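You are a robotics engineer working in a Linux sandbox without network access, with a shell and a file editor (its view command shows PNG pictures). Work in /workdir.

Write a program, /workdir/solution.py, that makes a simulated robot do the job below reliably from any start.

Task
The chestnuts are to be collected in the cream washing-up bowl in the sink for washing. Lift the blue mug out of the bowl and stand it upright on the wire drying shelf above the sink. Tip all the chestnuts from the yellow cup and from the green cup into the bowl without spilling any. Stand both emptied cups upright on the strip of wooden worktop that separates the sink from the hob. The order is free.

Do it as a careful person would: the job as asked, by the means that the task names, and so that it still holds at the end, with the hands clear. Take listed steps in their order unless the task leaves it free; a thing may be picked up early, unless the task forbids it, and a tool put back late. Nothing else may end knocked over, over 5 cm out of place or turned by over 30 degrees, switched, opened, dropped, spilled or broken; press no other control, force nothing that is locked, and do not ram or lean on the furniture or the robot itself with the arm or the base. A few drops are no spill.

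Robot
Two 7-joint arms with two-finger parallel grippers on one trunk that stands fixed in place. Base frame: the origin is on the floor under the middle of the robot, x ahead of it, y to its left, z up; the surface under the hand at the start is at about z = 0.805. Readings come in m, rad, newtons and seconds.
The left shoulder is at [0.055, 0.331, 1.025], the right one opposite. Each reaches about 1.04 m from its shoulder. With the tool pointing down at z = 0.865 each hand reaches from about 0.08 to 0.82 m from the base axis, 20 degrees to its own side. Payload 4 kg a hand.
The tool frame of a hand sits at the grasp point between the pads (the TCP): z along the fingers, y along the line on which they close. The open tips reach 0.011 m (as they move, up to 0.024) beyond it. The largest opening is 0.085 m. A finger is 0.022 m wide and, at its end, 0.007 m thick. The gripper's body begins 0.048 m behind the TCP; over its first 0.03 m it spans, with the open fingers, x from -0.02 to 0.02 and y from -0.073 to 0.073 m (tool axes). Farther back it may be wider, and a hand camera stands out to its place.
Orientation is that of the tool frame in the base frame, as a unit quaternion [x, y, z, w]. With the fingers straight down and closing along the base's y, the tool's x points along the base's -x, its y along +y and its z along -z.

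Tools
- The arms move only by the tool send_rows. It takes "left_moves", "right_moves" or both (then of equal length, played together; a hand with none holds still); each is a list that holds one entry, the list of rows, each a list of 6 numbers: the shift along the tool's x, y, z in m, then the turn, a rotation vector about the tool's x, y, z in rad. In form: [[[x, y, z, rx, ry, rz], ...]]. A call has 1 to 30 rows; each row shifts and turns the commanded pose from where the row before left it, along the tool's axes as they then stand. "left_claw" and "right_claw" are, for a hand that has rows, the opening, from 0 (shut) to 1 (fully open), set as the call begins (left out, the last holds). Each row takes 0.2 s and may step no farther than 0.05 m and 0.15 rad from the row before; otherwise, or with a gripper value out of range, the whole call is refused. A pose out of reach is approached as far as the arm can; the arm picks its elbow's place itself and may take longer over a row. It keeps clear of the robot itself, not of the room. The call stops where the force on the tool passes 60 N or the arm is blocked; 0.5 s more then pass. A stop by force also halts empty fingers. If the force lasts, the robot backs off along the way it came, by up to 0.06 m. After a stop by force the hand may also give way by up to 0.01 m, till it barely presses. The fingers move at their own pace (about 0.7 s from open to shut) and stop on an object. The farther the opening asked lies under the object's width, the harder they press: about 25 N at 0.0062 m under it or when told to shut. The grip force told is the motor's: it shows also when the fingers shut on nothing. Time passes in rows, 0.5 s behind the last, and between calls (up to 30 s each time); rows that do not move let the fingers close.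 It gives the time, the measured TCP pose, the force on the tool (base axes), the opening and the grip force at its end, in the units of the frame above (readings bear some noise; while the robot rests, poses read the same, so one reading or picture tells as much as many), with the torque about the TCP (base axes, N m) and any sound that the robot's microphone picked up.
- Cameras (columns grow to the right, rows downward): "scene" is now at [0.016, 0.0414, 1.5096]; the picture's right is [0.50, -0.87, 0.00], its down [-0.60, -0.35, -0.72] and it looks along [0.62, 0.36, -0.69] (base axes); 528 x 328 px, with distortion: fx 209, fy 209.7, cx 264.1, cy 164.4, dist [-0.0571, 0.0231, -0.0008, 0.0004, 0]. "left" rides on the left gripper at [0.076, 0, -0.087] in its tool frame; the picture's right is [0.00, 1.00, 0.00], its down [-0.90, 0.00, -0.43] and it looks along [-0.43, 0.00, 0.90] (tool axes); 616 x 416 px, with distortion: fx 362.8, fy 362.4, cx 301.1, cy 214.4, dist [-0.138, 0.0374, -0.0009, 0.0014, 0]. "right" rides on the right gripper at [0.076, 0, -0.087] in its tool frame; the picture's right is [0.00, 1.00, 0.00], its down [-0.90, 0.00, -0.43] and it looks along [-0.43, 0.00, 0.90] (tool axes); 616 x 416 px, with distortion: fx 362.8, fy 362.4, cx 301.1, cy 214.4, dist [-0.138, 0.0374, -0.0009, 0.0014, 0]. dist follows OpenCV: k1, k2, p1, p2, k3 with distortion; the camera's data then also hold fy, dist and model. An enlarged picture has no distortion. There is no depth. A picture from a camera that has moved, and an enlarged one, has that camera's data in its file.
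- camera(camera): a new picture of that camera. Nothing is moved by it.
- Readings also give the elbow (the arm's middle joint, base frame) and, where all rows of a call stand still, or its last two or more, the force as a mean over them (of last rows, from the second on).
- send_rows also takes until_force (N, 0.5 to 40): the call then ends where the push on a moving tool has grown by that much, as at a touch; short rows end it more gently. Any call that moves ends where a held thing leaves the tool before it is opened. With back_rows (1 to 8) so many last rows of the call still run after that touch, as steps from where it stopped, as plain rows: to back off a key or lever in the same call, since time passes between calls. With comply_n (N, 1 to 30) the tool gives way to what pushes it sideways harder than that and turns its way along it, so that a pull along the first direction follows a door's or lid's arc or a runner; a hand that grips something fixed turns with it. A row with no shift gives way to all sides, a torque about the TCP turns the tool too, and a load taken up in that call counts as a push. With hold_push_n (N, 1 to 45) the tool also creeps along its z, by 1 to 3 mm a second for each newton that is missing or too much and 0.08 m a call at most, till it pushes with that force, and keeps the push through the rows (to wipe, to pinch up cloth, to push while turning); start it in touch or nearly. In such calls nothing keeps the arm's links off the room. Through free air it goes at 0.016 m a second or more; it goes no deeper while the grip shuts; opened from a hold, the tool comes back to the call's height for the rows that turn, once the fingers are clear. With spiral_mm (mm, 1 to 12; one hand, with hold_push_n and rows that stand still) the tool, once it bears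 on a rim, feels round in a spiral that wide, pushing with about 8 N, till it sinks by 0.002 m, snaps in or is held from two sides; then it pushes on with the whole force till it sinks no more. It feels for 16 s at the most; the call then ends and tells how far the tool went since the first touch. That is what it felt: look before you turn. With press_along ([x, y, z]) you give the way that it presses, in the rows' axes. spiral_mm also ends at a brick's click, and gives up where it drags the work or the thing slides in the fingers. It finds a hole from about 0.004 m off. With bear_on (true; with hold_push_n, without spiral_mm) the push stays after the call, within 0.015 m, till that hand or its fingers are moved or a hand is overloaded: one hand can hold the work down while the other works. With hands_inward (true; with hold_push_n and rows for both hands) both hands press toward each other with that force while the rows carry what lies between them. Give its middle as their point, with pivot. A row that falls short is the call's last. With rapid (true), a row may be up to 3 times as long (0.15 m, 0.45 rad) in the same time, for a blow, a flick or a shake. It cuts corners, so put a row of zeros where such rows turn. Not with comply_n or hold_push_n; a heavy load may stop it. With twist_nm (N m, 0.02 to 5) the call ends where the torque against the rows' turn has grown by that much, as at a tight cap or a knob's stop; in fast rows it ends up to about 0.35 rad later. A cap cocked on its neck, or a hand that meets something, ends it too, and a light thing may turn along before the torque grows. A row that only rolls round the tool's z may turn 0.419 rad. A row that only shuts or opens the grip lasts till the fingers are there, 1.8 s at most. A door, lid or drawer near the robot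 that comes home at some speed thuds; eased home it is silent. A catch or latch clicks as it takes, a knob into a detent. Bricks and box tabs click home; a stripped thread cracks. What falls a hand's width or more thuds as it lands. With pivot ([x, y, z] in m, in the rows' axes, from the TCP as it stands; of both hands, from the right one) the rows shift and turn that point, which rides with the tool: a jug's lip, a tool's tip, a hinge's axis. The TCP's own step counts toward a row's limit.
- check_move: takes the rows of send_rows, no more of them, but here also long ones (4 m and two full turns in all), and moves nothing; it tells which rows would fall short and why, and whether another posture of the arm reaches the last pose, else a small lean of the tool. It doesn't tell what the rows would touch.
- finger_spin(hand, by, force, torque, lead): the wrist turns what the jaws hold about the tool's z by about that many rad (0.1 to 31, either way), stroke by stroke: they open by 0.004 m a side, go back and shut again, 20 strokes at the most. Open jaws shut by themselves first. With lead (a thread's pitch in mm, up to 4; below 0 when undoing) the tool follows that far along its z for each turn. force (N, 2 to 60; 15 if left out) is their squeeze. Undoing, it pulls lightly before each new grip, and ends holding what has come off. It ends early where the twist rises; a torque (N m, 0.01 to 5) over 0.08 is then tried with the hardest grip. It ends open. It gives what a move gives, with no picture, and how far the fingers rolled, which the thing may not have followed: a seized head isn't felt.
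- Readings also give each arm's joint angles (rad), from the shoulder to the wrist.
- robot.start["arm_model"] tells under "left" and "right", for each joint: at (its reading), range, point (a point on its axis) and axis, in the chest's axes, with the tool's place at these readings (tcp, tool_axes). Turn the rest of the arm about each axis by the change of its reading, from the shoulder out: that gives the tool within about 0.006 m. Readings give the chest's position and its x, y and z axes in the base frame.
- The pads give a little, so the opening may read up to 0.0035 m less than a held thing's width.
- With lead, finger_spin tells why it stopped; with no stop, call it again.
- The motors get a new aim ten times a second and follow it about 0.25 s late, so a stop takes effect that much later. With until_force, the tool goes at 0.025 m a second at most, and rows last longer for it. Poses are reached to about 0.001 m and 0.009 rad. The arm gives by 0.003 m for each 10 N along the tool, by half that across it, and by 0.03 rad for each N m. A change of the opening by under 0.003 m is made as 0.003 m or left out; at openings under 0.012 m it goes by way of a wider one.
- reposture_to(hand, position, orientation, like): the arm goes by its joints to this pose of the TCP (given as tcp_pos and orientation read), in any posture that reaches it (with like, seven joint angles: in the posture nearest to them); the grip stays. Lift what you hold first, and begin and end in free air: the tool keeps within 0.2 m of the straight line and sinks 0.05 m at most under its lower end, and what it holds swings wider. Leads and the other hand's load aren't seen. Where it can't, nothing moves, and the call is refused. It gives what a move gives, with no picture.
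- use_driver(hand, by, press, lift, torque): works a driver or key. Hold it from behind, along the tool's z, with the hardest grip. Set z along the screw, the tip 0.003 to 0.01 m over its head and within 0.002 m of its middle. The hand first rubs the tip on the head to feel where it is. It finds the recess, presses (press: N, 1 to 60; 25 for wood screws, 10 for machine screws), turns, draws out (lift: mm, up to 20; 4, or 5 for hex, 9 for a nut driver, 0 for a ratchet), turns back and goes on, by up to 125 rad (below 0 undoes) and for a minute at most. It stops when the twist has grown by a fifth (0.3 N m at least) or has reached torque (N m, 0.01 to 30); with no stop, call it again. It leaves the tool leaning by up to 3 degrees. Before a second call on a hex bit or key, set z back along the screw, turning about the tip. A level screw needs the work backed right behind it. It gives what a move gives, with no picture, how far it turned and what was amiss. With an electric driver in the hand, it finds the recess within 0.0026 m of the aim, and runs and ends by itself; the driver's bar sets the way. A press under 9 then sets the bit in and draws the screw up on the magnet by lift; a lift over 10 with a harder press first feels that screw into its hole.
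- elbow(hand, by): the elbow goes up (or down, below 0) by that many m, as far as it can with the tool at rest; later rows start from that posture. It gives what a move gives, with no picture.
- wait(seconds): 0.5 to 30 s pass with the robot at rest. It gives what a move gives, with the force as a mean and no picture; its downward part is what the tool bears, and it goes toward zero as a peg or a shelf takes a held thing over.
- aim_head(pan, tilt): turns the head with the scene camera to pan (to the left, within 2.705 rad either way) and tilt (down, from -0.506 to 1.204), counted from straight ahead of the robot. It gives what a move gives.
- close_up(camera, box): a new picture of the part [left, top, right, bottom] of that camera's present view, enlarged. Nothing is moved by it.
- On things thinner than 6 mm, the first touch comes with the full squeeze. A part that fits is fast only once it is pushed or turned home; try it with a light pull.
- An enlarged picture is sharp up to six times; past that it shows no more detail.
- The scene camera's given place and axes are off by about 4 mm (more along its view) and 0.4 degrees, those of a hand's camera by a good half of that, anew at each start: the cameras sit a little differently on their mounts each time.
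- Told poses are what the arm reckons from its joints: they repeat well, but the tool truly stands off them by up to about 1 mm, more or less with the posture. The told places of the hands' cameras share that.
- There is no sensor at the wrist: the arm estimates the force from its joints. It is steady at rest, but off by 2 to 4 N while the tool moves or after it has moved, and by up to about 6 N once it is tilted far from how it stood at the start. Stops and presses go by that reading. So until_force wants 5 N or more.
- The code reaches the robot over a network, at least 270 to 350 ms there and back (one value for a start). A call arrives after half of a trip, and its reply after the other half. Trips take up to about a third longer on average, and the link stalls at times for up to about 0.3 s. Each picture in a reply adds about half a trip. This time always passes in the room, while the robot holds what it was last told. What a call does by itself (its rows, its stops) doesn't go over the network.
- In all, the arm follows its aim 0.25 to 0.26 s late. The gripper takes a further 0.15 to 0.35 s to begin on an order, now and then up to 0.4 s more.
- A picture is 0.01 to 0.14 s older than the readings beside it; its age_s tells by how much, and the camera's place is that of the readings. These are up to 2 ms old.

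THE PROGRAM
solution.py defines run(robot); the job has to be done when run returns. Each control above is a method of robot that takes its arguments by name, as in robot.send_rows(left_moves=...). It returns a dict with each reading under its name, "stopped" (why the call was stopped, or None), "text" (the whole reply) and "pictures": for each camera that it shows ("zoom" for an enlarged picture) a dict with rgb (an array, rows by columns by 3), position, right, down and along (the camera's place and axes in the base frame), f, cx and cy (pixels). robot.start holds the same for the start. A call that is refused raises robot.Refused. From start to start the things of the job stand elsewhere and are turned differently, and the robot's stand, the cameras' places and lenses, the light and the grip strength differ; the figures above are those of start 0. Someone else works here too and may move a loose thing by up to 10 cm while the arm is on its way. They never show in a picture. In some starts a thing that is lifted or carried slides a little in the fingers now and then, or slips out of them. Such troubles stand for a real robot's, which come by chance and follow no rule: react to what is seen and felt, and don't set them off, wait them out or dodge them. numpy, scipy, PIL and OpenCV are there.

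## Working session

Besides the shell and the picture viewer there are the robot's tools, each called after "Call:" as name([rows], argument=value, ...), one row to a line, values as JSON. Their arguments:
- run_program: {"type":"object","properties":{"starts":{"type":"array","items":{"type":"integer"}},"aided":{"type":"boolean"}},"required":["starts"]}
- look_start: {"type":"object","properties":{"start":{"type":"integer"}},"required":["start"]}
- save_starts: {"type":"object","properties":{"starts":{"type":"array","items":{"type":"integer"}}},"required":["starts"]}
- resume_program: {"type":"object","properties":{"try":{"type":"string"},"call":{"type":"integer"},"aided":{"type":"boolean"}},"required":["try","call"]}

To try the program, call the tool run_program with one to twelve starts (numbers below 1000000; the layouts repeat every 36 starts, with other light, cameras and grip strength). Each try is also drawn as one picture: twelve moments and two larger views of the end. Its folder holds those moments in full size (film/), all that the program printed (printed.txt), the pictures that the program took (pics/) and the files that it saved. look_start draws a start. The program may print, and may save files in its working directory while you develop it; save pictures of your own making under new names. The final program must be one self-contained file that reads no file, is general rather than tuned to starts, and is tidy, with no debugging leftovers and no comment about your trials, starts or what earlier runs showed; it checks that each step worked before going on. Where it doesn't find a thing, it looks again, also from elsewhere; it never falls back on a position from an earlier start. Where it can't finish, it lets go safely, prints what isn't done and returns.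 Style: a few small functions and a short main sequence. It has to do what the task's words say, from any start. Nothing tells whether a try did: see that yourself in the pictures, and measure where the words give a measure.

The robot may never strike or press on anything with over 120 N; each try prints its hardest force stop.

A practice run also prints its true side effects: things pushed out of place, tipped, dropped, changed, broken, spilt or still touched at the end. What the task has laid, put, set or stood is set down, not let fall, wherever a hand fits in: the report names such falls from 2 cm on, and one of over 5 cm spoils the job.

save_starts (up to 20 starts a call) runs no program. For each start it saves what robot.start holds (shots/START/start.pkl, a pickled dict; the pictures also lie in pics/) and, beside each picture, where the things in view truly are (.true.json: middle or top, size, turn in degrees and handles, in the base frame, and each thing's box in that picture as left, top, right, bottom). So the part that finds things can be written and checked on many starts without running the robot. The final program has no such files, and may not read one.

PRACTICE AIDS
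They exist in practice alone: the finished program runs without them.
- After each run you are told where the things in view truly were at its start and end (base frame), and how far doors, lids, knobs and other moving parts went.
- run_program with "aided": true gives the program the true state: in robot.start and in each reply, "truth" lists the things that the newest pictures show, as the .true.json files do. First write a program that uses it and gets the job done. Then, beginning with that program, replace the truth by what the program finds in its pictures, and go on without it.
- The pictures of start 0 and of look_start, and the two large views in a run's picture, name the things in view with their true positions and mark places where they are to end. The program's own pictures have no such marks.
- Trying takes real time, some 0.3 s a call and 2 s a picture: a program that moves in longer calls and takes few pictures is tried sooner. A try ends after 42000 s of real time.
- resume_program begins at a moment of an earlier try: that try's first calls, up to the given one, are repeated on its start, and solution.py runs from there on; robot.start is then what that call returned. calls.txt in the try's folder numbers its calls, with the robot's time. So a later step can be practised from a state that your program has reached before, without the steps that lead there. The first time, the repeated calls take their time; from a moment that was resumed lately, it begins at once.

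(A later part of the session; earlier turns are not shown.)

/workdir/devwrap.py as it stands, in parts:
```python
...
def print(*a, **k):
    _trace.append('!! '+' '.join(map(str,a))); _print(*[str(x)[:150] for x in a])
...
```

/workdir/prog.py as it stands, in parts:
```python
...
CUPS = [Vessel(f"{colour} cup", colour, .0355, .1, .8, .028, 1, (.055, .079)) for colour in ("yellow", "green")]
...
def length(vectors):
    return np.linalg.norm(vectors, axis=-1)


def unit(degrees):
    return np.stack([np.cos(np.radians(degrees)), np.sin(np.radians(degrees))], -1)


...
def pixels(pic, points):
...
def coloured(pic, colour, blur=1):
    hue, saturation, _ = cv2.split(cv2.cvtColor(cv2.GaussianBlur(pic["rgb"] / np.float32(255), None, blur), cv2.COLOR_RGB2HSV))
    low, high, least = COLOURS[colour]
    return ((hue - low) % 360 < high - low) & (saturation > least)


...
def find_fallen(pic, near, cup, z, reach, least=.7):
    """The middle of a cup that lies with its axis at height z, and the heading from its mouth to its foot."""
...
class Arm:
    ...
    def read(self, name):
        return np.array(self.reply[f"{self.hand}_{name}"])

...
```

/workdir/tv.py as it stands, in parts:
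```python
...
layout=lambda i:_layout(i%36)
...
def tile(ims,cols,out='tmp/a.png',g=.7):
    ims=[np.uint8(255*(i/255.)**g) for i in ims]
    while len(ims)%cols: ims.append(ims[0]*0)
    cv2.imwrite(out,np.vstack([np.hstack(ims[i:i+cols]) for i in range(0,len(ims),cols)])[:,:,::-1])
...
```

```bash
cd /workdir && wc -l prog.py devwrap.py && cat prog.py
```

```text
  685 prog.py
   39 devwrap.py
  724 total
"""Stands the mug on the drying shelf, tips both cups into the bowl and stands the cups between sink and hob.

A pose is [x, y, z, heading, tilt, roll] in metres and degrees: the fingers point along the heading, tilted up
from straight down, and at roll 0 the hand camera is on top. The room holds the middles of the bowl, the shelf
and the strip of worktop, as seen, and the rims of the vessels that stand about.
"""
import itertools
from collections import namedtuple

import cv2
import numpy as np
from scipy.signal import fftconvolve
from scipy.spatial.transform import Rotation

Vessel = namedtuple("Vessel", "name lining radius height floor depth opening widths")
MUG = Vessel("blue mug", None, .0415, .08, .839, .018, .5, (.003, .03))
CUPS = [Vessel(f"{colour} cup", colour, .0355, .1, .8, .028, 1, (.055, .079)) for colour in ("yellow", "green")]
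LYING_RADIUS = .032
TOP_Z, SINK_Z, BOWL_Z, SHELF_Z = .8, .93, .971, 1.038
COLOURS = {"chestnut": (-40, 22, .15), "wood": (5, 36, .4), "yellow": (36, 75, .4), "green": (85, 165, .3), "blue": (212, 255, .45)}
OUTWARD = {"left": 1, "right": -1}
PARKED = {"left": [-1, -.2, 0, 1.5, 0, .9, 0], "right": [-.6, -.2, 0, 1.5, 0, .9, 0]}
# The hand as balls: x, y, z in the tool's frame, and radius.
HAND = np.array([(0, .047, .008, .011), (0, -.047, .008, .011), (0, .05, -.015, .014), (0, -.05, -.015, .014),
                 (0, .055, -.045, .02), (0, -.055, -.045, .02), (0, .05, -.075, .022), (0, -.05, -.075, .022),
                 (0, 0, -.075, .025), (0, 0, -.13, .045), (-.036, 0, -.1, .028), (.08, 0, -.098, .025),
                 (.06, .028, -.15, .025), (.06, -.028, -.15, .025), (0, 0, -.19, .04), (0, 0, -.25, .04)])


class Trouble(Exception):
    """A step did not go as it should."""


class Unseen(Trouble):
    """A thing is in none of the pictures taken for it."""


# Geometry

def length(vectors):
    return np.linalg.norm(vectors, axis=-1)


def unit(degrees):
    return np.stack([np.cos(np.radians(degrees)), np.sin(np.radians(degrees))], -1)


def frames(poses):
    """The tool's 4 x 4 frames at these poses."""
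    poses = np.asarray(poses, float)
    flat = poses.reshape(-1, 6)
    out = np.tile(np.eye(4), (len(flat), 1, 1))
    out[:, :3, :3] = Rotation.from_euler("ZYZ", flat[:, 3:] * [1, -1, 1] + [0, 180, 180], degrees=True).as_matrix()
    out[:, :3, 3] = flat[:, :3]
    return out.reshape(*poses.shape[:-1], 4, 4)


def pose_of(point, rotation):
    heading, tilt, roll = rotation.as_euler("ZYZ", degrees=True)
    return np.r_[point, (heading + 135) % 360 - 135, 180 - tilt, roll % 360 - 180]


def backed(pose, by=.09):
    return np.r_[pose[:3] - by * frames(pose)[:3, 2], pose[3:]]


def at_height(pose, z):
    return np.r_[pose[:2], z, pose[3:]]


def bowl_wall(offsets):
    """How far points, counted from the bowl's middle, lie outside its rim."""
    corner = np.abs(offsets) - (.07, .09)
    return length(corner.clip(0)) + corner.max(-1).clip(None, 0) - .078


def in_sink(place, room):
    return place[1] > room["strip"][1] + .11


def clearance(points, room):
    """How far points are from worktop, sink, shelf, wall, utensils, trunk, bowl and standing vessels."""
    (sx, sy), (tx, ty) = room["shelf"], room["strip"]
    boxes = [((tx - .24, -9, 0), (9, 9, TOP_Z + .005)),
             ((tx - .25, ty + .09, 0), (9, ty + .14, SINK_Z)), ((tx - .25, ty + .09, 0), (tx - .19, 9, SINK_Z)),
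             ((sx - .112, sy - .177, SHELF_Z - .023), (9, sy + .177, SHELF_Z)), ((sx + .13, -9, 0), (9, 9, 9)),
             ((sx + .05, -9, .95), (9, sy - .165, 1.35)), ((sx + .02, sy + .2, .95), (9, 9, 1.35)),
             ((-.3, -.1, 0), (.07, .1, 1.6))]
    gaps = [length(np.maximum(np.subtract(low, points), points - high).clip(0)) for low, high in boxes]
    xy, z = points[..., :2], points[..., 2]
    wall = bowl_wall(xy - room["bowl"]) + .006 + .2 * (BOWL_Z - z).clip(0)
    gaps.append(np.hypot((np.abs(wall) - .008).clip(0), (z - BOWL_Z - .004).clip(0)))
    for x, y, top in room["rims"].values():
        gaps.append(np.hypot((length(xy - (x, y)) - .04).clip(0), (z - top).clip(0)))
    return np.min(gaps, 0)


# Seeing: a picture is laid onto a level plane, where things have their true shape and size.

def pixels(pic, points):
    local = (points - pic["position"]) @ np.array([pic["right"], pic["down"], pic["along"]]).T
    x, y = np.moveaxis(local[..., :2] / local[..., 2:].clip(1e-3), -1, 0).clip(-1.6, 1.6)
    k1, k2, p1, p2, k3 = pic.get("dist", np.zeros(5))
    r = x * x + y * y
    radial = 1 + r * (k1 + r * (k2 + r * k3))
    x, y = x * radial + 2 * p1 * x * y + p2 * (r + 2 * x * x), y * radial + p1 * (r + 2 * y * y) + 2 * p2 * x * y
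    return np.stack([pic["cx"] + pic["f"] * x, pic["cy"] + pic.get("fy", pic["f"]) * y], -1).astype(np.float32)


def grid(half, step):
    ticks = np.arange(-round(half / step), round(half / step) + 1) * step
    return np.stack(np.meshgrid(ticks, ticks, indexing="ij"), -1)


def sample(pic, image, places, z, border=cv2.BORDER_CONSTANT):
    """The values of an image at places of the plane at height z."""
    return cv2.remap(np.float32(image), pixels(pic, np.insert(places, 2, z, -1)), None, cv2.INTER_LINEAR, borderMode=border)


def coloured(pic, colour, blur=1):
    hue, saturation, _ = cv2.split(cv2.cvtColor(cv2.GaussianBlur(pic["rgb"] / np.float32(255), None, blur), cv2.COLOR_RGB2HSV))
    low, high, least = COLOURS[colour]
    return ((hue - low) % 360 < high - low) & (saturation > least)


def edges(pic, places, z):
    """Edges as complex numbers of twice their normal's angle: +1 for an edge along y, -1 for one along x."""
    view = cv2.GaussianBlur(np.sqrt(sample(pic, pic["rgb"], places, z, cv2.BORDER_REPLICATE) + 8), None, 1)
    dx, dy = np.gradient(view, axis=(0, 1))
    seen = sample(pic, np.ones(pic["rgb"].shape[:2]), places, z)
    return ((dx + 1j * dy) ** 2).sum(2) * seen / ((dx * dx + dy * dy).sum(2) + .1)


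def outline(distance, step):
    """The edges of a shape that is given by the distance from its border."""
    dx, dy = np.gradient(distance, step)
    return (dx + 1j * dy) ** 2 * np.exp(-(distance / step) ** 2)


def match(field, template):
    return fftconvolve(field, np.conj(template[::-1, ::-1]) / np.abs(template).sum(), "same").real


def peak(score, places, least):
    """The place with the best score, or None if that is too poor."""
    debug("peak", places.reshape(score.size, -1)[score.argmax()], round(score.max(), 2), least)
    return places.reshape(score.size, -1)[score.argmax()] if score.max() > least else None


def find_bowl(pic, near, reach=.45, step=.003):
    places = near + grid(reach + .18, step)
    score = match(edges(pic, places, BOWL_Z), outline(bowl_wall(grid(.18, step)), step))
    return peak(score * (length(places - near) < reach), places, .47)


def find_shelf(pic, near, step=.002):
    """Wires that run from a front bar to the cross bars of the hinge, with the upright rack behind."""
    places = near + grid(.42, step)
    x, y = np.moveaxis(grid(.22, step), -1, 0)
    wires = (np.abs(x + .005) < .1) * (np.abs(y) < .172) + (x > .15) * (np.abs(y) < .12)
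    hinge = (np.abs(x - .12) < .022) * np.where(np.abs(y) < .172, 1, -1) * (np.abs(y) < .21)
    front = (np.abs(x + .125) < .02) * (np.abs(y) < .172)
    return peak(match(edges(pic, places, SHELF_Z), 5. * hinge + front - wires), places, .25)


def find_strip(pic, near, step=.004):
    """The wood beside the front left corner of the black hob."""
    places = near + grid(.8, step)
    x, y = np.moveaxis(grid(.32, step), -1, 0)
    hob = (x > -.18) & (x < .2) & (y < -.087)
    wood = (x > -.22) & (x < .2) & (y < -.035) & ~hob
    dark = cv2.blur(pic["rgb"], (3, 3)).max(2) < .35 * np.percentile(pic["rgb"].max(2), 80)
    return peak(match(sample(pic, 1. * dark - coloured(pic, "wood"), places, TOP_Z), 1. * hob - wood), places, .7)


def find_rim(pic, near, vessel, z, reach, least=.55):
    """The middle of an upright vessel whose rim is at height z."""
    step = .001 if length(pic["position"] - np.r_[near, z]) < .45 else .0015
    places = near + grid(reach + vessel.radius, step)
    distance = length(grid(vessel.radius + 3 * step, step)) - vessel.radius
    score = match(edges(pic, places, z), outline(distance, step)) * (length(places - near) < reach)
    if vessel.lining:
        score *= match(sample(pic, coloured(pic, vessel.lining), places, z), 1. * (distance < 0)) > .15
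    return peak(score, places, least)


def find_fallen(pic, near, cup, z, reach, least=.7):
    """The middle of a cup that lies with its axis at height z, and the heading from its mouth to its foot."""
    mask = cv2.GaussianBlur(np.float32(coloured(pic, cup.lining)), None, 1.5)
    places = near + grid(reach, .004)
    blob = peak(match(sample(pic, mask, places, z), np.ones((13, 13))), places, .6)
    if blob is None:
        return None
    along, around = np.reshape(np.meshgrid(np.linspace(-.05, .05, 5), np.arange(0, 360, 30)), (2, -1, 1))
    across, up = np.hsplit((LYING_RADIUS - .08 * along) * unit(around[:, 0]), 2)
    headings, middles = np.arange(0, 360, 5)[:, None], blob + grid(.03, .002).reshape(-1, 1, 2)
    walls = along * unit(headings) + across * unit(headings + 90)
    heights = np.tile(z + up - .08 * along, (len(headings), 1))[:, 0]
    cover = sample(pic, mask, middles + walls.reshape(-1, 2), heights, cv2.BORDER_REPLICATE)
    lies = np.insert(middles.repeat(len(headings), 1), 2, headings.T, -1)
    return peak(cover.reshape(len(middles), len(headings), -1).mean(2), lies, least)


def find_handle(pic, mug):
    """The heading in which the most blue stands out from the mug."""
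    headings = np.arange(0, 360, 5)
    places = mug + np.linspace(.055, .07, 6)[:, None, None] * unit(headings)
    return headings[sample(pic, coloured(pic, "blue"), places, MUG.floor + .06).sum(0).argmax()]


def holds_chestnuts(pic, rim):
    """Whether anything brown lies on the floor of the upright cup with this rim."""
    offsets = grid(.022, .001)
    brown = sample(pic, coloured(pic, "chestnut", 3), rim[:2] + offsets, rim[2] - .085)
    debug("brown", round(brown[length(offsets) < .022].mean(), 2))
    return brown[length(offsets) < .022].mean() > .08


# Moving

class Chain:
    """An arm's kinematics, for many postures at once."""

    def __init__(self, start, hand):
        model, chest = start["arm_model"][hand], np.array(start["chest position"])
        self.at, self.range = np.array(model["at"]), np.array(model["range"])
        self.points, self.axes = model["point"] + chest, model["axis"] / length(model["axis"])[:, None]
        self.tool = np.eye(4)
        self.tool[:3] = np.c_[np.transpose(model["tool_axes"]), model["tcp"] + chest]
        self.twists = np.zeros((7, 4, 4))
        self.twists[:, :3, :3] = np.cross(np.eye(3), self.axes[:, None])
        self.twists[:, :3, 3] = np.cross(self.points, self.axes)

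    def forward(self, q):
        """The tool's frames and the joints' points and axes."""
        link, points, axes = np.tile(np.eye(4), (len(q), 1, 1)), [], []
        for angle, point, axis, twist in zip((q - self.at).T[..., None, None], self.points, self.axes, self.twists):
            points.append(link[:, :3, :3] @ point + link[:, :3, 3])
            axes.append(link[:, :3, :3] @ axis)
            link = link @ (np.eye(4) + np.sin(angle) * twist + (1 - np.cos(angle)) * (twist @ twist))
        return link @ self.tool, np.stack(points, 1), np.stack(axes, 1)

    def follow(self, q, poses, rounds):
        """The nearest postures at these poses, and how far each is from a singular one (-1 if out of reach)."""
        goal = frames(poses)
        for _ in range(rounds):
            tool, points, axes = self.forward(q)
            miss = np.c_[goal[:, :3, 3] - tool[:, :3, 3], .15 * np.cross(tool[:, :3, :3], goal[:, :3, :3], axis=1).sum(2)]
            jacobian = np.concatenate([np.cross(axes, tool[:, None, :3, 3] - points), .3 * axes], 2)
            square = jacobian.transpose(0, 2, 1) @ jacobian
            step = (jacobian @ np.linalg.solve(square + 1e-4 * np.eye(6), miss[..., None]))[..., 0]
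            q = q + step / np.maximum(1, np.abs(step).max(1, keepdims=True) / .4)
        return q, np.where(length(miss) < .001, np.sqrt(np.linalg.eigvalsh(square)[:, 0].clip(0)), -1)

    def margins(self, q, room):
        """The leeway of the hand, of the arm and of the joints; 1 is ample."""
        tool, points, _ = self.forward(q)
        hand = HAND[:, :3] @ tool[:, :3, :3].transpose(0, 2, 1) + tool[:, None, :3, 3]
        return np.c_[(clearance(hand, room) - HAND[:, 3]).min(1) / .015,
                     (clearance(points[:, 2:6], room).min(1) - .05) / .04,
                     np.minimum(q - self.range[:, 0], self.range[:, 1] - q).min(1) / .15]


class Arm:
    """An arm that keeps its last readings, the vessel it works on and the trail along which it has carried it."""

    def __init__(self, robot, hand):
        self.robot, self.hand, self.chain, self.reply = robot, hand, Chain(robot.start, hand), robot.start
        self.vessel, self.trail = None, []

    def read(self, name):
        return np.array(self.reply[f"{self.hand}_{name}"])

    def pose(self):
        return pose_of(self.read("tcp_pos"), Rotation.from_quat(self.read("orientation")))

    def look(self):
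        return self.robot.camera(camera=self.hand)["pictures"][self.hand]

    def holds(self, least=.003, most=.08):
        return self.read("gripper_force") > 5 and least < self.read("grip_width") < most

    def posture(self, q):
        tool = self.chain.forward(np.array([q]))[0][0]
        goal = {"position": tool[:3, 3].tolist(), "orientation": Rotation.from_matrix(tool[:3, :3]).as_quat().tolist()}
        for _ in range(4):
            try:
                self.reply = self.robot.reposture_to(hand=self.hand, like=list(map(float, q)), **goal)
                if self.reply["stopped"]:
                    raise Trouble(self.reply["stopped"])
                return
            except self.robot.Refused as refusal:
                debug("refused", refusal)
                self.move(self.pose() + (0, 0, .02, 0, 0, 0))
        raise Trouble("the arm finds no way to change its posture")

    def park(self):
        self.posture(PARKED[self.hand])

    def send(self, rows, **options):
        self.reply = self.robot.send_rows(**{f"{self.hand}_moves": [rows]}, **options)
        return not self.reply["stopped"]

    def grip(self, opening):
        self.send([[0] * 6], **{f"{self.hand}_claw": opening})

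    def move(self, pose, pace=.02, **options):
        """Heads straight for a pose, by pace metres a row, and tells whether nothing stopped it."""
        start = self.pose()
        change = pose - start
        change[3:] = (change[3:] + 180) % 360 - 180
        count = int(max(length(change[:3]), np.abs(change[3:]).sum() / 180) / pace) + 1
        tools = frames(np.linspace(start, start + change, count + 1))
        steps = np.linalg.inv(tools[:-1]) @ tools[1:]
< truncated lines 319-341 >
... 1))
            q = np.tile([0, .4, 0, 1.5, 0, .9, 0], (len(routes), 1))
            q[:, 0], q[:, 2] = swing - OUTWARD[self.hand] * np.arctan2(wrists[:, 1], wrists[:, 0]), swing
            q = (chain.follow(q, routes[:, 0], 25)[0] + np.pi) % (2 * np.pi) - np.pi
            margins = [chain.margins(now + share * (q - now), room) for share in (.25, .5, .75, 1)]
        first = q
        for leg, share in itertools.product(range(routes.shape[1] - 1), np.linspace(.2, 1, 5)):
            q, ease = chain.follow(q, routes[:, leg] * (1 - share) + routes[:, leg + 1] * share, 4)
            margins += [chain.margins(q, room), ease[:, None] / .03]
        score = -np.log(np.exp(-3 * np.concatenate(margins, 1)).sum(1)) / 3
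        best = score.argmax()
        debug(self.hand, len(routes), 'score', round(score[best], 2), 'min', round(np.concatenate(margins, 1)[best].min(), 2), routes[best, min(2, routes.shape[1] - 1)].round(3).tolist(), routes[best, -1].round(3).tolist())
        return score[best], self, routes[best], first[best]


def choose(arms, routes, room, from_here=False):
    """The arm and the route with the most leeway, with the arm brought to where that route begins."""
    routes = np.array(list(routes))
    score, arm, route, q = max((arm.rate(routes, room, from_here) for arm in arms), key=lambda plan: plan[0])
    if score < -1:
        raise Trouble("there is no clear way")
    if not from_here:
        arm.posture(q)
    return arm, route


# Routes

def approach(grasp):
    return [at_height(backed(grasp), 1.13), backed(grasp), grasp]


def pinch(mug, floor, heading, tilt, side):
    """The pose that grips the mug's wall on its left or right side, with the slanting pads centred on the curve."""
    middle = mug + .037 * unit(heading + side) + MUG.depth * np.tan(np.radians(tilt)) / 2 * unit(heading)
    return np.r_[middle, floor + MUG.height - MUG.depth, heading, tilt, 0]


def mug_routes(mug, handle, room):
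    """Ways to pinch the mug's wall away from its handle and to carry it onto the shelf."""
    for heading, tilt, side, there, shift in itertools.product(range(-90, 91, 15), (17, 25, 33, 41), (-90, 90), range(-60, 61, 30), (-.06, 0, .06)):
        if unit(heading + side) @ unit(handle) < .4:
            grasp = pinch(mug, MUG.floor, heading, tilt, side)
            place = pinch(room["shelf"] + (-.03, shift), SHELF_Z, there, tilt, side)
            clear = np.r_[grasp[:2] + room["bowl"] - mug, 1.15, grasp[3:]]
            yield approach(grasp) + [at_height(grasp, grasp[2] + .03), clear, at_height(place, 1.15), place]


def way_out(grasp, room):
    """From the strip up beside the shelf, and along the strip until the way to the bowl is open."""
    raised = np.r_[grasp[0], grasp[1] + np.clip(room["strip"][1] - grasp[1], -.01, .01), .975, grasp[3:]]
    return [raised, np.r_[min(grasp[0], room["shelf"][0] - .245), room["strip"][1], 1.08, grasp[3:]]]


def pour_routes(start, room):
    """Ways to roll a held cup over above the bowl, clear of the shelf."""
    for heading, roll, short in itertools.product(range(-90, 111, 20), (-155, 155), (-.02, .03)):
        if abs(heading - start[3]) <= 100:
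            x, y = room["bowl"] - (.015, 0) - short * unit(heading)
            over = np.r_[min(x, room["shelf"][0] - .23), y, 1.08, heading, start[4], 0]
            yield [start, over, np.r_[over[:2], 1.06, heading, 135 - start[4], roll]]


def cup_routes(place, cup, room):
    """Ways to grip a cup across its top, to carry it to the bowl and to pour."""
    for heading, tilt in itertools.product(range(-120, 151, 15), (45, 57)):
        grasp = np.r_[place, cup.floor + cup.height - cup.depth, heading, tilt, 0]
        raised, gate = way_out(grasp, room)
        for pour in pour_routes(gate, room):
            yield approach(grasp) + [raised] + pour


def free_spots(room):
    spots = room["strip"] + np.linspace((-.135, 0), (.135, 0), 10)
    gaps = np.min([np.full(len(spots), .15)] + [length(spots - rim[:2]) for rim in room["rims"].values()], 0)
    return spots[gaps == gaps.max()]


def return_routes(start, cup, room):
    """Ways from above the bowl to free spots on the strip, and away from there."""
    for spot, heading in itertools.product(free_spots(room), range(-120, 151, 15)):
        place = np.r_[spot, cup.floor + cup.height - cup.depth, heading, start[4], 0]
        yield [start] + way_out(place, room)[::-1] + approach(place)[::-1]


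def righting_routes(lie, z, cup, room):
    """Ways to grip a lying cup near its mouth, to draw it into the open, to roll it upright and to stand it."""
    axis = np.r_[unit(lie[2]), 0]
    middle = np.r_[lie[:2], z] - (cup.height / 2 - cup.depth) * axis
    limit = (room["shelf"][0] - .19, np.inf) if in_sink(lie, room) else (room["shelf"][0], room["strip"][1])
    for tilt, lean, roll in itertools.product((10, 25, 40, 55), (-20, 0, 20), (0, 180)):
        tool = frames([0, 0, 0, lie[2], tilt, roll])[:3, :3]
        grasp = pose_of(middle, Rotation.from_rotvec(lean * axis, degrees=True) * Rotation.from_matrix(tool))
        drawn = np.r_[np.minimum(grasp[:2], limit), z + .025, grasp[3:]]
        lifted = at_height(drawn, z + .16)
        for spot, heading, turn in itertools.product(free_spots(room)[[0, -1]], range(-30, 121, 30), (0, -360)):
            upright = grasp[5] + (roll + 180 - grasp[5]) % 360 + turn
            place = np.r_[spot, cup.floor + cup.height - cup.depth, heading, 85 - tilt, upright]
            raised, gate = way_out(place, room)
            yield approach(grasp) + [drawn, lifted, (lifted + gate) / 2, gate, raised, place]


# Looking about

def from_head(robot, point, half=None):
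    """A picture by the head aimed at a point; with half, enlarged to that many metres on either side of it."""
    x, y, z = point - robot.start["pictures"]["scene"]["position"]
    robot.aim_head(pan=float(np.arctan2(y, x)), tilt=float(min(np.arctan2(-z, np.hypot(x, y)), 1.2)))
    pic = robot.camera(camera="scene")["pictures"]["scene"]
    if half is None:
        return pic
    middle, size = pixels(pic, point), pic["f"] * half / length([x, y, z]) * np.array([1.3, .8])
    box = np.clip([middle - size, middle + size], 0, pic["rgb"].shape[1::-1])
    return robot.close_up(camera="scene", box=box.astype(int).ravel().tolist())["pictures"]["zoom"]


def from_above(arms, room, point):
    """A picture by a hand's camera from above a point."""
    tilt = 20 if point[2] < 1 and point[0] < .8 else 45
    poses = [backed(np.r_[point, heading, tilt, 0], .27) for heading in range(-45, 46, 15)]
    arm, _ = choose(arms, zip(poses, poses), room)
    arm.grip(1)
    pic = arm.look()
    arm.park()
    return pic


def first_sight(name, pictures, find):
    """What find makes of the first picture that shows the thing, and that picture."""
    for pic in pictures:
        place = find(pic)
        if place is not None:
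            return place, pic
    raise Unseen(f"the {name} is not to be seen")


def find_furniture(robot, name, find, near, z, half=None):
    shifts = (0, 0), (0, .25), (0, -.25), (.2, 0)
    pictures = (from_head(robot, np.r_[near + shift, z], half) for shift in shifts)
    return first_sight(name, pictures, lambda pic: find(pic, near))[0]


def find_vessel(arms, room, vessel, near, z, reach, head_first=True, find=find_rim):
    """Finds a vessel with the head or from above, and enters it in the room."""
    def pictures():
        point = np.r_[near, z]
        if head_first:
            yield from_head(arms[0].robot, point, reach + .1)
        for shift in 0, -.1, .1:
            yield from_above(arms, room, point + (shift, 0, 0))
        yield from_head(arms[0].robot, point)

    place, pic = first_sight(vessel.name, pictures(), lambda pic: find(pic, near, vessel, z, reach))
    room["rims"][vessel] = np.r_[place[:2], z]
    return place, pic


def glance(robot, room):
    """Follows the bowl and the standing vessels, as far as the head can see them past the arms."""
    pic = from_head(robot, np.r_[room["bowl"], BOWL_Z])
    bowl = find_bowl(pic, room["bowl"], .12)
    if bowl is not None:
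        room["bowl"] = bowl
    for vessel, rim in room["rims"].items():
        place = find_rim(pic, rim[:2], vessel, rim[2], .12)
        if place is not None:
            rim[:2] = place


def survey(robot, arms):
    for arm in arms:
        arm.park()
    bowl = find_furniture(robot, "bowl", find_bowl, np.array([.55, .25]), BOWL_Z)
    shelf = find_furniture(robot, "shelf", find_shelf, bowl + (.2, 0), SHELF_Z, .3)
    strip = find_furniture(robot, "strip of worktop", find_strip, bowl - (0, .25), TOP_Z)
    room = {"bowl": bowl, "shelf": shelf, "strip": strip, "rims": {}, "full": set(CUPS)}
    closer = find_shelf(from_above(arms, room, np.r_[shelf, SHELF_Z]), shelf)
    if closer is not None and length(closer - shelf) < .07:
        room["shelf"] = closer
    return room


# Handling

def pick_up(arms, room, vessel, routes, find=find_rim):
    """Closes in on a vessel, looking again at each stage, and grips it. Gives the arm and the rest of its route."""
    rim = room["rims"].pop(vessel)
    arm, route = choose(arms, routes, room)
    arm.vessel = vessel
    arm.grip(vessel.opening)
    gently = {"pace": .005, "until_force": 15}
    for stage, slack, least, options in (0, .03, .55, {}), (1, .02, .55, {}), (2, .008, .4, gently):
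        if stage:
            arm.go(route[stage], **options)
        seen = find(arm.look(), rim[:2], vessel, rim[2], .12, least)
        if seen is None or length(seen[:2] - rim[:2]) > slack:
            raise Trouble("it is no longer where it was")
        route[1:4, :2] += seen[:2] - rim[:2]
        rim[:2] = seen[:2]
    arm.grip(0)
    arm.trail = []
    if not arm.holds(*vessel.widths):
        raise Trouble("the fingers did not get hold of it")
    return arm, route[3:]


def carry(arm, *poses):
    for pose in poses:
        arm.go(pose)
        arm.look()  # debug
        if not arm.holds(*arm.vessel.widths):
            raise Trouble("it slipped in the fingers")


def lower(arm, z):
    """Sinks towards height z until the hand gets no further, and tells whether something stopped it."""
    before = np.inf
    while before - arm.pose()[2] > .005:
        before = arm.pose()[2]
        if arm.move(at_height(arm.pose(), z), pace=.0022, until_force=6):
            return False
    return True


def let_go(arm, back=.09):
    arm.grip(arm.vessel.opening)
    arm.move(backed(arm.pose(), back), pace=.015)
    arm.move(at_height(arm.pose(), max(arm.pose()[2], 1.13)))
    arm.vessel = None
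    arm.park()


def set_down(arm, pose):
    arm.go(at_height(pose, pose[2] + .045))
    if not lower(arm, pose[2] - .03):
        raise Trouble("nothing bears it")
    if arm.pose()[2] > pose[2] + .038:
        raise Trouble("something is in the way under it")
    let_go(arm)


def withdraw(arm):
    """Takes back whatever the hand still holds, lets go and parks the arm."""
    if arm.holds() and arm.trail:
        grasp, *trail = arm.trail
        for pose in trail[::-1]:
            arm.move(pose)
        arm.move(at_height(grasp, grasp[2] + .045))
        lower(arm, grasp[2] - .05)
    sunk = arm.vessel.floor + arm.vessel.height + .02 - arm.pose()[2]
    let_go(arm, np.clip(sunk / unit(arm.pose()[4])[0], 0, .09))


def pour(arm, room):
    """Tips the held cup over the bowl until its floor is bare."""
    for _ in range(3):
        glance(arm.robot, room)
        _, (_, over, tipped) = choose([arm], pour_routes(arm.pose(), room), room, from_here=True)
        carry(arm, over, tipped)
        arm.robot.wait(seconds=1)
        carry(arm, over)
        if not holds_chestnuts(arm.look(), arm.pose()[:3] + (0, 0, arm.vessel.depth)):
            return
    raise Trouble("chestnuts are left in it")


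# The job

def shelve_mug(arms, room):
    mug, pic = find_vessel(arms, room, MUG, room["bowl"], MUG.floor + MUG.height, .14, head_first=False)
    arm, route = pick_up(arms, room, MUG, mug_routes(mug, find_handle(pic, mug), room))
    carry(arm, *route[:-1])
    set_down(arm, route[-1])


def empty_cup(arms, room, cup):
    arm, route = pick_up(arms, room, cup, cup_routes(room["rims"][cup][:2], cup, room))
    carry(arm, *route[:2])
    pour(arm, room)
    room["full"].discard(cup)
    glance(arm.robot, room)
    _, route = choose([arm], return_routes(arm.pose(), cup, room), room, from_here=True)
    carry(arm, *route[1:3])
    set_down(arm, route[3])


def right_cup(arms, room, cup):
    """Stands a cup that has fallen over, on the worktop or in the bowl, on the strip."""
    lie, _ = find_vessel(arms, room, cup, room["strip"], TOP_Z + .05, .5, find=find_fallen)
    if cup in room["full"]:
        print(f"{cup.name}: it fell before it was emptied, so chestnuts may be spilled")
    z = (MUG.floor if in_sink(lie, room) else TOP_Z) + LYING_RADIUS
    lie, _ = find_vessel(arms, room, cup, lie[:2], z, .1, head_first=False, find=find_fallen)
    arm, route = pick_up(arms, room, cup, righting_routes(lie, z, cup, room), find_fallen)
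    carry(arm, *route[:-1])
    set_down(arm, route[-1])


def stands(arms, room, vessel):
    """Whether the vessel is seen upright about the place where it is to end."""
    near, floor, reach = (room["shelf"], SHELF_Z, .15) if vessel is MUG else (room["strip"], TOP_Z, .32)
    try:
        find_vessel(arms, room, vessel, near, floor + vessel.height, reach)
    except Unseen:
        room["rims"].pop(vessel, None)
    return vessel in room["rims"]


def done(arms, room, vessel):
    goal, leeway = (room["shelf"], (.1, .15)) if vessel is MUG else (room["strip"], (.175, .05))
    return (vessel not in room["full"] and stands(arms, room, vessel)
            and (np.abs(room["rims"][vessel][:2] - goal) < leeway).all())


def attempt(arms, room, vessel):
    """Deals with one vessel and ends with empty, parked hands."""
    try:
        glance(arms[0].robot, room)
        if vessel is MUG:
            shelve_mug(arms, room)
        elif vessel in [cup for cup in CUPS if stands(arms, room, cup)]:
            empty_cup(arms, room, vessel)
        else:
            right_cup(arms, room, vessel)
    except Trouble as trouble:
        print(f"{vessel.name}: {trouble}")
    finally:
        for arm in arms:
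            if arm.vessel:
                withdraw(arm)


def run(robot):
    arms = [Arm(robot, hand) for hand in OUTWARD]
    undone = [MUG, *CUPS]
    try:
        room = survey(robot, arms)
        for _ in range(12):
            vessel = undone[0]
            attempt(arms, room, vessel)
            if done(arms, room, vessel):
                undone = undone[1:] or [each for each in (MUG, *CUPS) if not done(arms, room, each)]
            elif vessel is not MUG:
                undone.reverse()
            if not undone:
                return
    except (Trouble, robot.Refused) as trouble:
        print(f"Stopped: {trouble}")
    print("Not done:", ", ".join(vessel.name for vessel in undone))
```

```bash
cd /workdir && cat devwrap.py && cat t12.py && cat tv.py && ls && ls tries 2>/dev/null | tail -40
```

```text
# ---- development recorder
import pickle as _pickle, sys as _sys
np.set_printoptions(precision=3, suppress=True, linewidth=220)
_trace=[]
_print=print
def debug(*a):
    _trace.append('      '+_sys._getframe(2).f_code.co_name+' '+' '.join(map(str,a)))
def print(*a, **k):
    _trace.append('!! '+' '.join(map(str,a))); _print(*[str(x)[:150] for x in a])
def _where():
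    f=_sys._getframe(2); names=[]
    while f and f.f_code.co_name!='run':
        if f.f_code.co_name not in('look','send','move','go','<genexpr>','first_sight','pictures','persist','<lambda>'): names.append(f.f_code.co_name)
        f=f.f_back
    return '/'.join(names[::-1])
class _Rec:
    def __init__(s, r): s._r=r; s.start=r.start; s.Refused=r.Refused; s.log=[]; s.n=0; s.last=r.start
    def __getattr__(s, name):
        f=getattr(s._r,name)
        def call(**kw):
            out=f(**kw); s.n+=1; tag=_where()
            if 'clock' in out: s.last=out
            for c,p in (out.get('pictures') or {}).items():
                s.log.append(dict(n=s.n,cam=c,pic=p,truth=out.get('truth'),tag=tag,state={k:v for k,v in s.last.items() if k not in('pictures','text','truth','arm_model')}))
                _trace.append(f"  #{s.n} pic {c} {tag}")
            if name in('send_rows','reposture_to'):
                h=kw.get('hand') or ('left' if 'left_moves' in kw else 'right')
                extra={k:v for k,v in out.items() if not k.startswith(('left','right','chest','head','text','clock','stopped','truth','pictures'))}
                _trace.append(f"  #{s.n} {out['clock']} {tag.split('/')[-1]} {h[0]} {np.array(out[h+'_tcp_pos'])} w{out[h+'_grip_width']} g{out[h+'_gripper_force']} F{out[h+'_wrist_force']} q{np.array(out[h+'_joint angles']).round(2)} {(out['stopped'] or '')[:200]} {extra or ''}")
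            return out
        return call
_run=run
def run(robot):
    r=_Rec(robot)
    try: _run(r)
    finally:
        _pickle.dump(r.log,open('log.pkl','wb')); open('trace.txt','w').write('\n'.join(_trace)+'\n')
exec(open('/workdir/tv.py').read())
import time
def debug(*a): print('     ',*a)
for s in (73,82,88):
    L=pickle.load(open(f'runs/010_start{s}/log.pkl','rb')); B,_=layout(s); S=B-(.02,.31)
    t=[t for t in L[-6]['truth'] if t['name']=='plastic cup' and t['tilt']>45][0]; print(s,t['centre'],t['yaw'])
    for e in L[-7:]:
        t0=time.time(); r=find_fallen(e['pic'],S,CUPS[1],.832,.5); print('  ',e['cam'],r,round(time.time()-t0,1))
import pickle,glob,sys,json,re,numpy as np
def debug(*a): pass
exec(open('/workdir/prog.py').read())
from plan0 import layout as _layout
layout=lambda i:_layout(i%36)
np.set_printoptions(precision=3,suppress=True,linewidth=220)
def top(pic,c,half,z,step,im=None):
    v=sample(pic,pic['rgb'] if im is None else im,c+grid(half,step),z)
    if v.ndim==2: v=np.dstack([v]*3)
    return np.ascontiguousarray(np.uint8(v[::-1,::-1].clip(0,255)))
def tile(ims,cols,out='tmp/a.png',g=.7):
    ims=[np.uint8(255*(i/255.)**g) for i in ims]
    while len(ims)%cols: ims.append(ims[0]*0)
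    cv2.imwrite(out,np.vstack([np.hstack(ims[i:i+cols]) for i in range(0,len(ims),cols)])[:,:,::-1])
def logs(pat):
    for d in sorted(glob.glob('runs/'+pat)):
        try: yield d,int(d.split('start')[1]),pickle.load(open(d+'/log.pkl','rb'))
        except FileNotFoundError: pass
aided_main.py
camlib.py
devwrap.py
explore_head.py
kin.py
motion.py
old
pics
plan0.py
prog.py
runs
sheet.py
shots
slips.py
solution.py
start0
stats.py
stress.py
t1.py
t10.py
t11.py
t11b.py
t12.py
t2.py
t3.py
t4.py
t5.py
t6.py
t7.py
t8.py
t9.py
tmp
tr.py
tv.py
vision.py
vt.py
```

```bash
cd /workdir && sed -n 312,345p prog.py && python t12.py 2>&1 | tail -80
```

```text
        count = int(max(length(change[:3]), np.abs(change[3:]).sum() / 180) / pace) + 1
        tools = frames(np.linspace(start, start + change, count + 1))
        steps = np.linalg.inv(tools[:-1]) @ tools[1:]
        rows = np.c_[steps[:, :3, 3], Rotation.from_matrix(steps[:, :3, :3]).as_rotvec()].tolist()
        return all(self.send(rows[i:i + 30], **options) for i in range(0, count, 30))

    def go(self, *poses, **options):
        """Goes through poses that have to be reached."""
        for pose in poses:
            self.trail.append(self.pose())
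            if not self.move(pose, **options) or length(self.read("tcp_pos") - pose[:3]) > .015:
                raise Trouble(self.reply["stopped"] or "the arm fell short")

    def rate(self, routes, room, from_here):
        """The route with the most leeway: its score, this arm, the route and the posture in which to begin it."""
        chain, now, tools = self.chain, self.read("joint angles"), frames(routes)
        wrists = tools[..., :3, 3] - .31 * tools[..., :3, 2] - chain.points[1]
        in_reach = (np.abs(length(wrists) - .49) < .243).all(1)
        routes, wrists = routes[in_reach], wrists[in_reach, 0]
        if not len(routes):
            return -np.inf, self, None, None
        if from_here:
            q, margins = np.tile(now, (len(routes), 1)), []
        else:
            swing = np.repeat([-.8, 0, .8], len(routes))
            routes, wrists = np.tile(routes, (3, 1, 1)), np.tile(wrists, (3, 1))
            q = np.tile([0, .4, 0, 1.5, 0, .9, 0], (len(routes), 1))
            q[:, 0], q[:, 2] = swing - OUTWARD[self.hand] * np.arctan2(wrists[:, 1], wrists[:, 0]), swing
            q = (chain.follow(q, routes[:, 0], 25)[0] + np.pi) % (2 * np.pi) - np.pi
            margins = [chain.margins(now + share * (q - now), room) for share in (.25, .5, .75, 1)]
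        first = q
        for leg, share in itertools.product(range(routes.shape[1] - 1), np.linspace(.2, 1, 5)):
            q, ease = chain.follow(q, routes[:, leg] * (1 - share) + routes[:, leg + 1] * share, 4)
            margins += [chain.margins(q, room), ease[:, None] / .03]
73 [0.663, -0.153, 0.833] 135.0
      peak [ 0.688 -0.13 ] 1.0 0.6
      peak [ 0.668 -0.14  25.   ] 0.76 0.7
   zoom [ 0.668 -0.14  25.   ] 1.1
      peak [ 0.688 -0.13 ] 0.99 0.6
      peak [ 0.672 -0.136 15.   ] 0.72 0.7
   scene [ 0.672 -0.136 15.   ] 0.6
      peak [ 0.688 -0.13 ] 1.0 0.6
      peak [ 0.672 -0.138 25.   ] 0.75 0.7
   zoom [ 0.672 -0.138 25.   ] 0.6
      peak [ 0.68  -0.134] 0.99 0.6
      peak [  0.67   -0.142 225.   ] 0.8 0.7
   right [  0.67   -0.142 225.   ] 0.7
      peak [ 0.656 -0.158] 0.98 0.6
      peak [  0.686  -0.134 215.   ] 0.95 0.7
   right [  0.686  -0.134 215.   ] 0.6
      peak [ 0.676 -0.138] 0.99 0.6
      peak [  0.666  -0.148 225.   ] 0.78 0.7
   right [  0.666  -0.148 225.   ] 0.6
      peak [ 0.688 -0.13 ] 0.99 0.6
      peak [ 0.672 -0.136 15.   ] 0.71 0.7
   scene [ 0.672 -0.136 15.   ] 0.6
82 [0.957, -0.209, 0.832] -153.0
      peak [ 0.976 -0.196] 1.0 0.6
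      peak [  0.976  -0.198 285.   ] 0.8 0.7
   zoom [  0.976  -0.198 285.   ] 0.7
      peak [ 0.98  -0.204] 1.0 0.6
      peak [  0.978  -0.2   290.   ] 0.78 0.7
   scene [  0.978  -0.2   290.   ] 0.6
      peak [ 0.976 -0.196] 1.0 0.6
      peak [  0.976  -0.2   285.   ] 0.81 0.7
   zoom [  0.976  -0.2   285.   ] 0.6
      peak [ 0.852 -0.548] 0.11 0.6
   right None 0.0
      peak [ 0.46 -0.56] 0.09 0.6
   right None 0.0
      peak [ 0.876 -0.536] 0.16 0.6
   right None 0.0
      peak [ 0.98  -0.204] 1.0 0.6
      peak [  0.978  -0.2   290.   ] 0.78 0.7
   scene [  0.978  -0.2   290.   ] 0.6
88 [0.999, -0.273, 0.835] -161.0
      peak [ 1.018 -0.284] 1.0 0.6
      peak [  1.014  -0.274 295.   ] 0.86 0.7
   zoom [  1.014  -0.274 295.   ] 0.7
      peak [ 1.022 -0.284] 1.0 0.6
      peak [  1.018  -0.282 340.   ] 0.81 0.7
   scene [  1.018  -0.282 340.   ] 0.6
      peak [ 1.018 -0.288] 1.0 0.6
      peak [  1.014  -0.274 295.   ] 0.85 0.7
   zoom [  1.014  -0.274 295.   ] 0.6
      peak [ 0.894 -0.536] 0.09 0.6
   right None 0.0
      peak [ 0.506 -0.56 ] 0.02 0.6
   right None 0.0
      peak [ 0.93 -0.54] 0.12 0.6
   right None 0.0
      peak [ 1.022 -0.284] 1.0 0.6
      peak [  1.02   -0.282 340.   ] 0.81 0.7
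   scene [  1.02   -0.282 340.   ] 0.6
```

```bash
cd /workdir && cat > t13.py <<'E'
exec(open('/workdir/tv.py').read())
ims=[]
for s in (73,82,88):
    L=pickle.load(open(f'runs/010_start{s}/log.pkl','rb'))
    t=[t for t in L[-6]['truth'] if t['name']=='plastic cup' and t['tilt']>45][0]; print(s,t)
    for e in L[-7:]:
        pic=e['pic']; c=pixels(pic,np.array(t['centre'])); H,W=pic['rgb'].shape[:2]
        if not(0<c[0]<W and 0<c[1]<H): continue
        h=int(pic['f']*.1/length(pic['position']-t['centre']))
        M=np.float32([[120/h,0,120-c[0]*120/h],[0,120/h,120-c[1]*120/h]])
        im=cv2.warpAffine(pic['rgb'],M,(240,240)); m=cv2.warpAffine(np.uint8(coloured(pic,'green')*255),M,(240,240))
        cs,_=cv2.findContours(np.uint8(m>127),cv2.RETR_LIST,cv2.CHAIN_APPROX_NONE); im=im.copy(); cv2.drawContours(im,cs,-1,(255,0,0),1); cv2.circle(im,(120,120),2,(255,255,0),-1)
        ims.append(im)
tile(ims,5)
E
python t13.py
```

```text
73 {'name': 'plastic cup', 'centre': [0.663, -0.153, 0.833], 'size': [0.074, 0.072, 0.1], 'yaw': 135.0, 'tilt': 86, 'foot_top_z': [0.781, 0.884]}
82 {'name': 'plastic cup', 'centre': [0.957, -0.209, 0.832], 'size': [0.074, 0.072, 0.1], 'yaw': -153.0, 'tilt': 86, 'foot_top_z': [0.784, 0.88]}
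88 {'name': 'plastic cup', 'centre': [0.999, -0.273, 0.835], 'size': [0.074, 0.072, 0.1], 'yaw': -161.0, 'tilt': 89, 'foot_top_z': [0.798, 0.873]}
```

View /workdir/tmp/a.png

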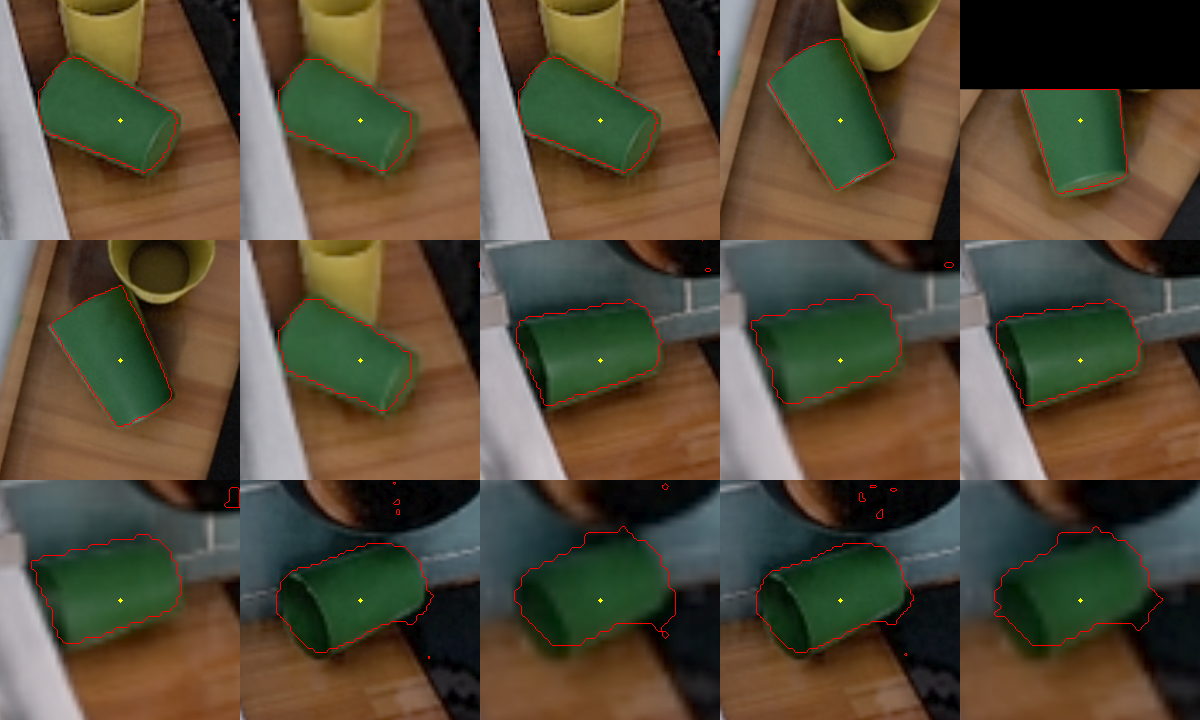

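```bash
cd /workdir && cat > t13.py <<'E'
exec(open('/workdir/tv.py').read())
ims=[]
def model(lie,z):
    a=np.r_[unit(lie[2]),-.08]; a/=length(a); b=np.r_[unit(lie[2]+90),0]; c=np.cross(a,b); t=unit(np.arange(0,360,10))
    return np.concatenate([np.r_[lie[:2],z]+s*a+r*(t[:,:1]*b+t[:,1:]*c) for s,r in ((-.05,.036),(.05,.028))])
for s in (73,82,88):
    L=pickle.load(open(f'runs/010_start{s}/log.pkl','rb')); B,_=layout(s); S=B-(.02,.31)
    t=[t for t in L[-6]['truth'] if t['name']=='plastic cup' and t['tilt']>45][0]
    for e in L[-7:]:
        pic=e['pic']; c=pixels(pic,np.array(t['centre'])); H,W=pic['rgb'].shape[:2]
        if not(0<c[0]<W and 0<c[1]<H): continue
        h=int(pic['f']*.1/length(pic['position']-t['centre']))
        M=np.float32([[120/h,0,120-c[0]*120/h],[0,120/h,120-c[1]*120/h]])
        im=cv2.warpAffine(pic['rgb'],M,(240,240)).copy()
        lie=find_fallen(pic,S,CUPS[1],.832,.5); print(s,e['cam'],lie)
        if lie is not None:
            for p in pixels(pic,model(lie,.832)): cv2.circle(im,tuple(int(v) for v in M@np.r_[p,1]),1,(255,0,0),-1)
        ims.append(im)
tile(ims,5)
E
python t13.py
```

```text
73 zoom [ 0.668 -0.14  25.   ]
73 scene [ 0.672 -0.136 15.   ]
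73 zoom [ 0.672 -0.138 25.   ]
73 right [  0.67   -0.142 225.   ]
73 right [  0.686  -0.134 215.   ]
73 right [  0.666  -0.148 225.   ]
73 scene [ 0.672 -0.136 15.   ]
82 zoom [  0.976  -0.198 285.   ]
82 scene [  0.978  -0.2   290.   ]
82 zoom [  0.976  -0.2   285.   ]
82 scene [  0.978  -0.2   290.   ]
88 zoom [  1.014  -0.274 295.   ]
88 scene [  1.018  -0.282 340.   ]
88 zoom [  1.014  -0.274 295.   ]
88 scene [  1.02   -0.282 340.   ]
```

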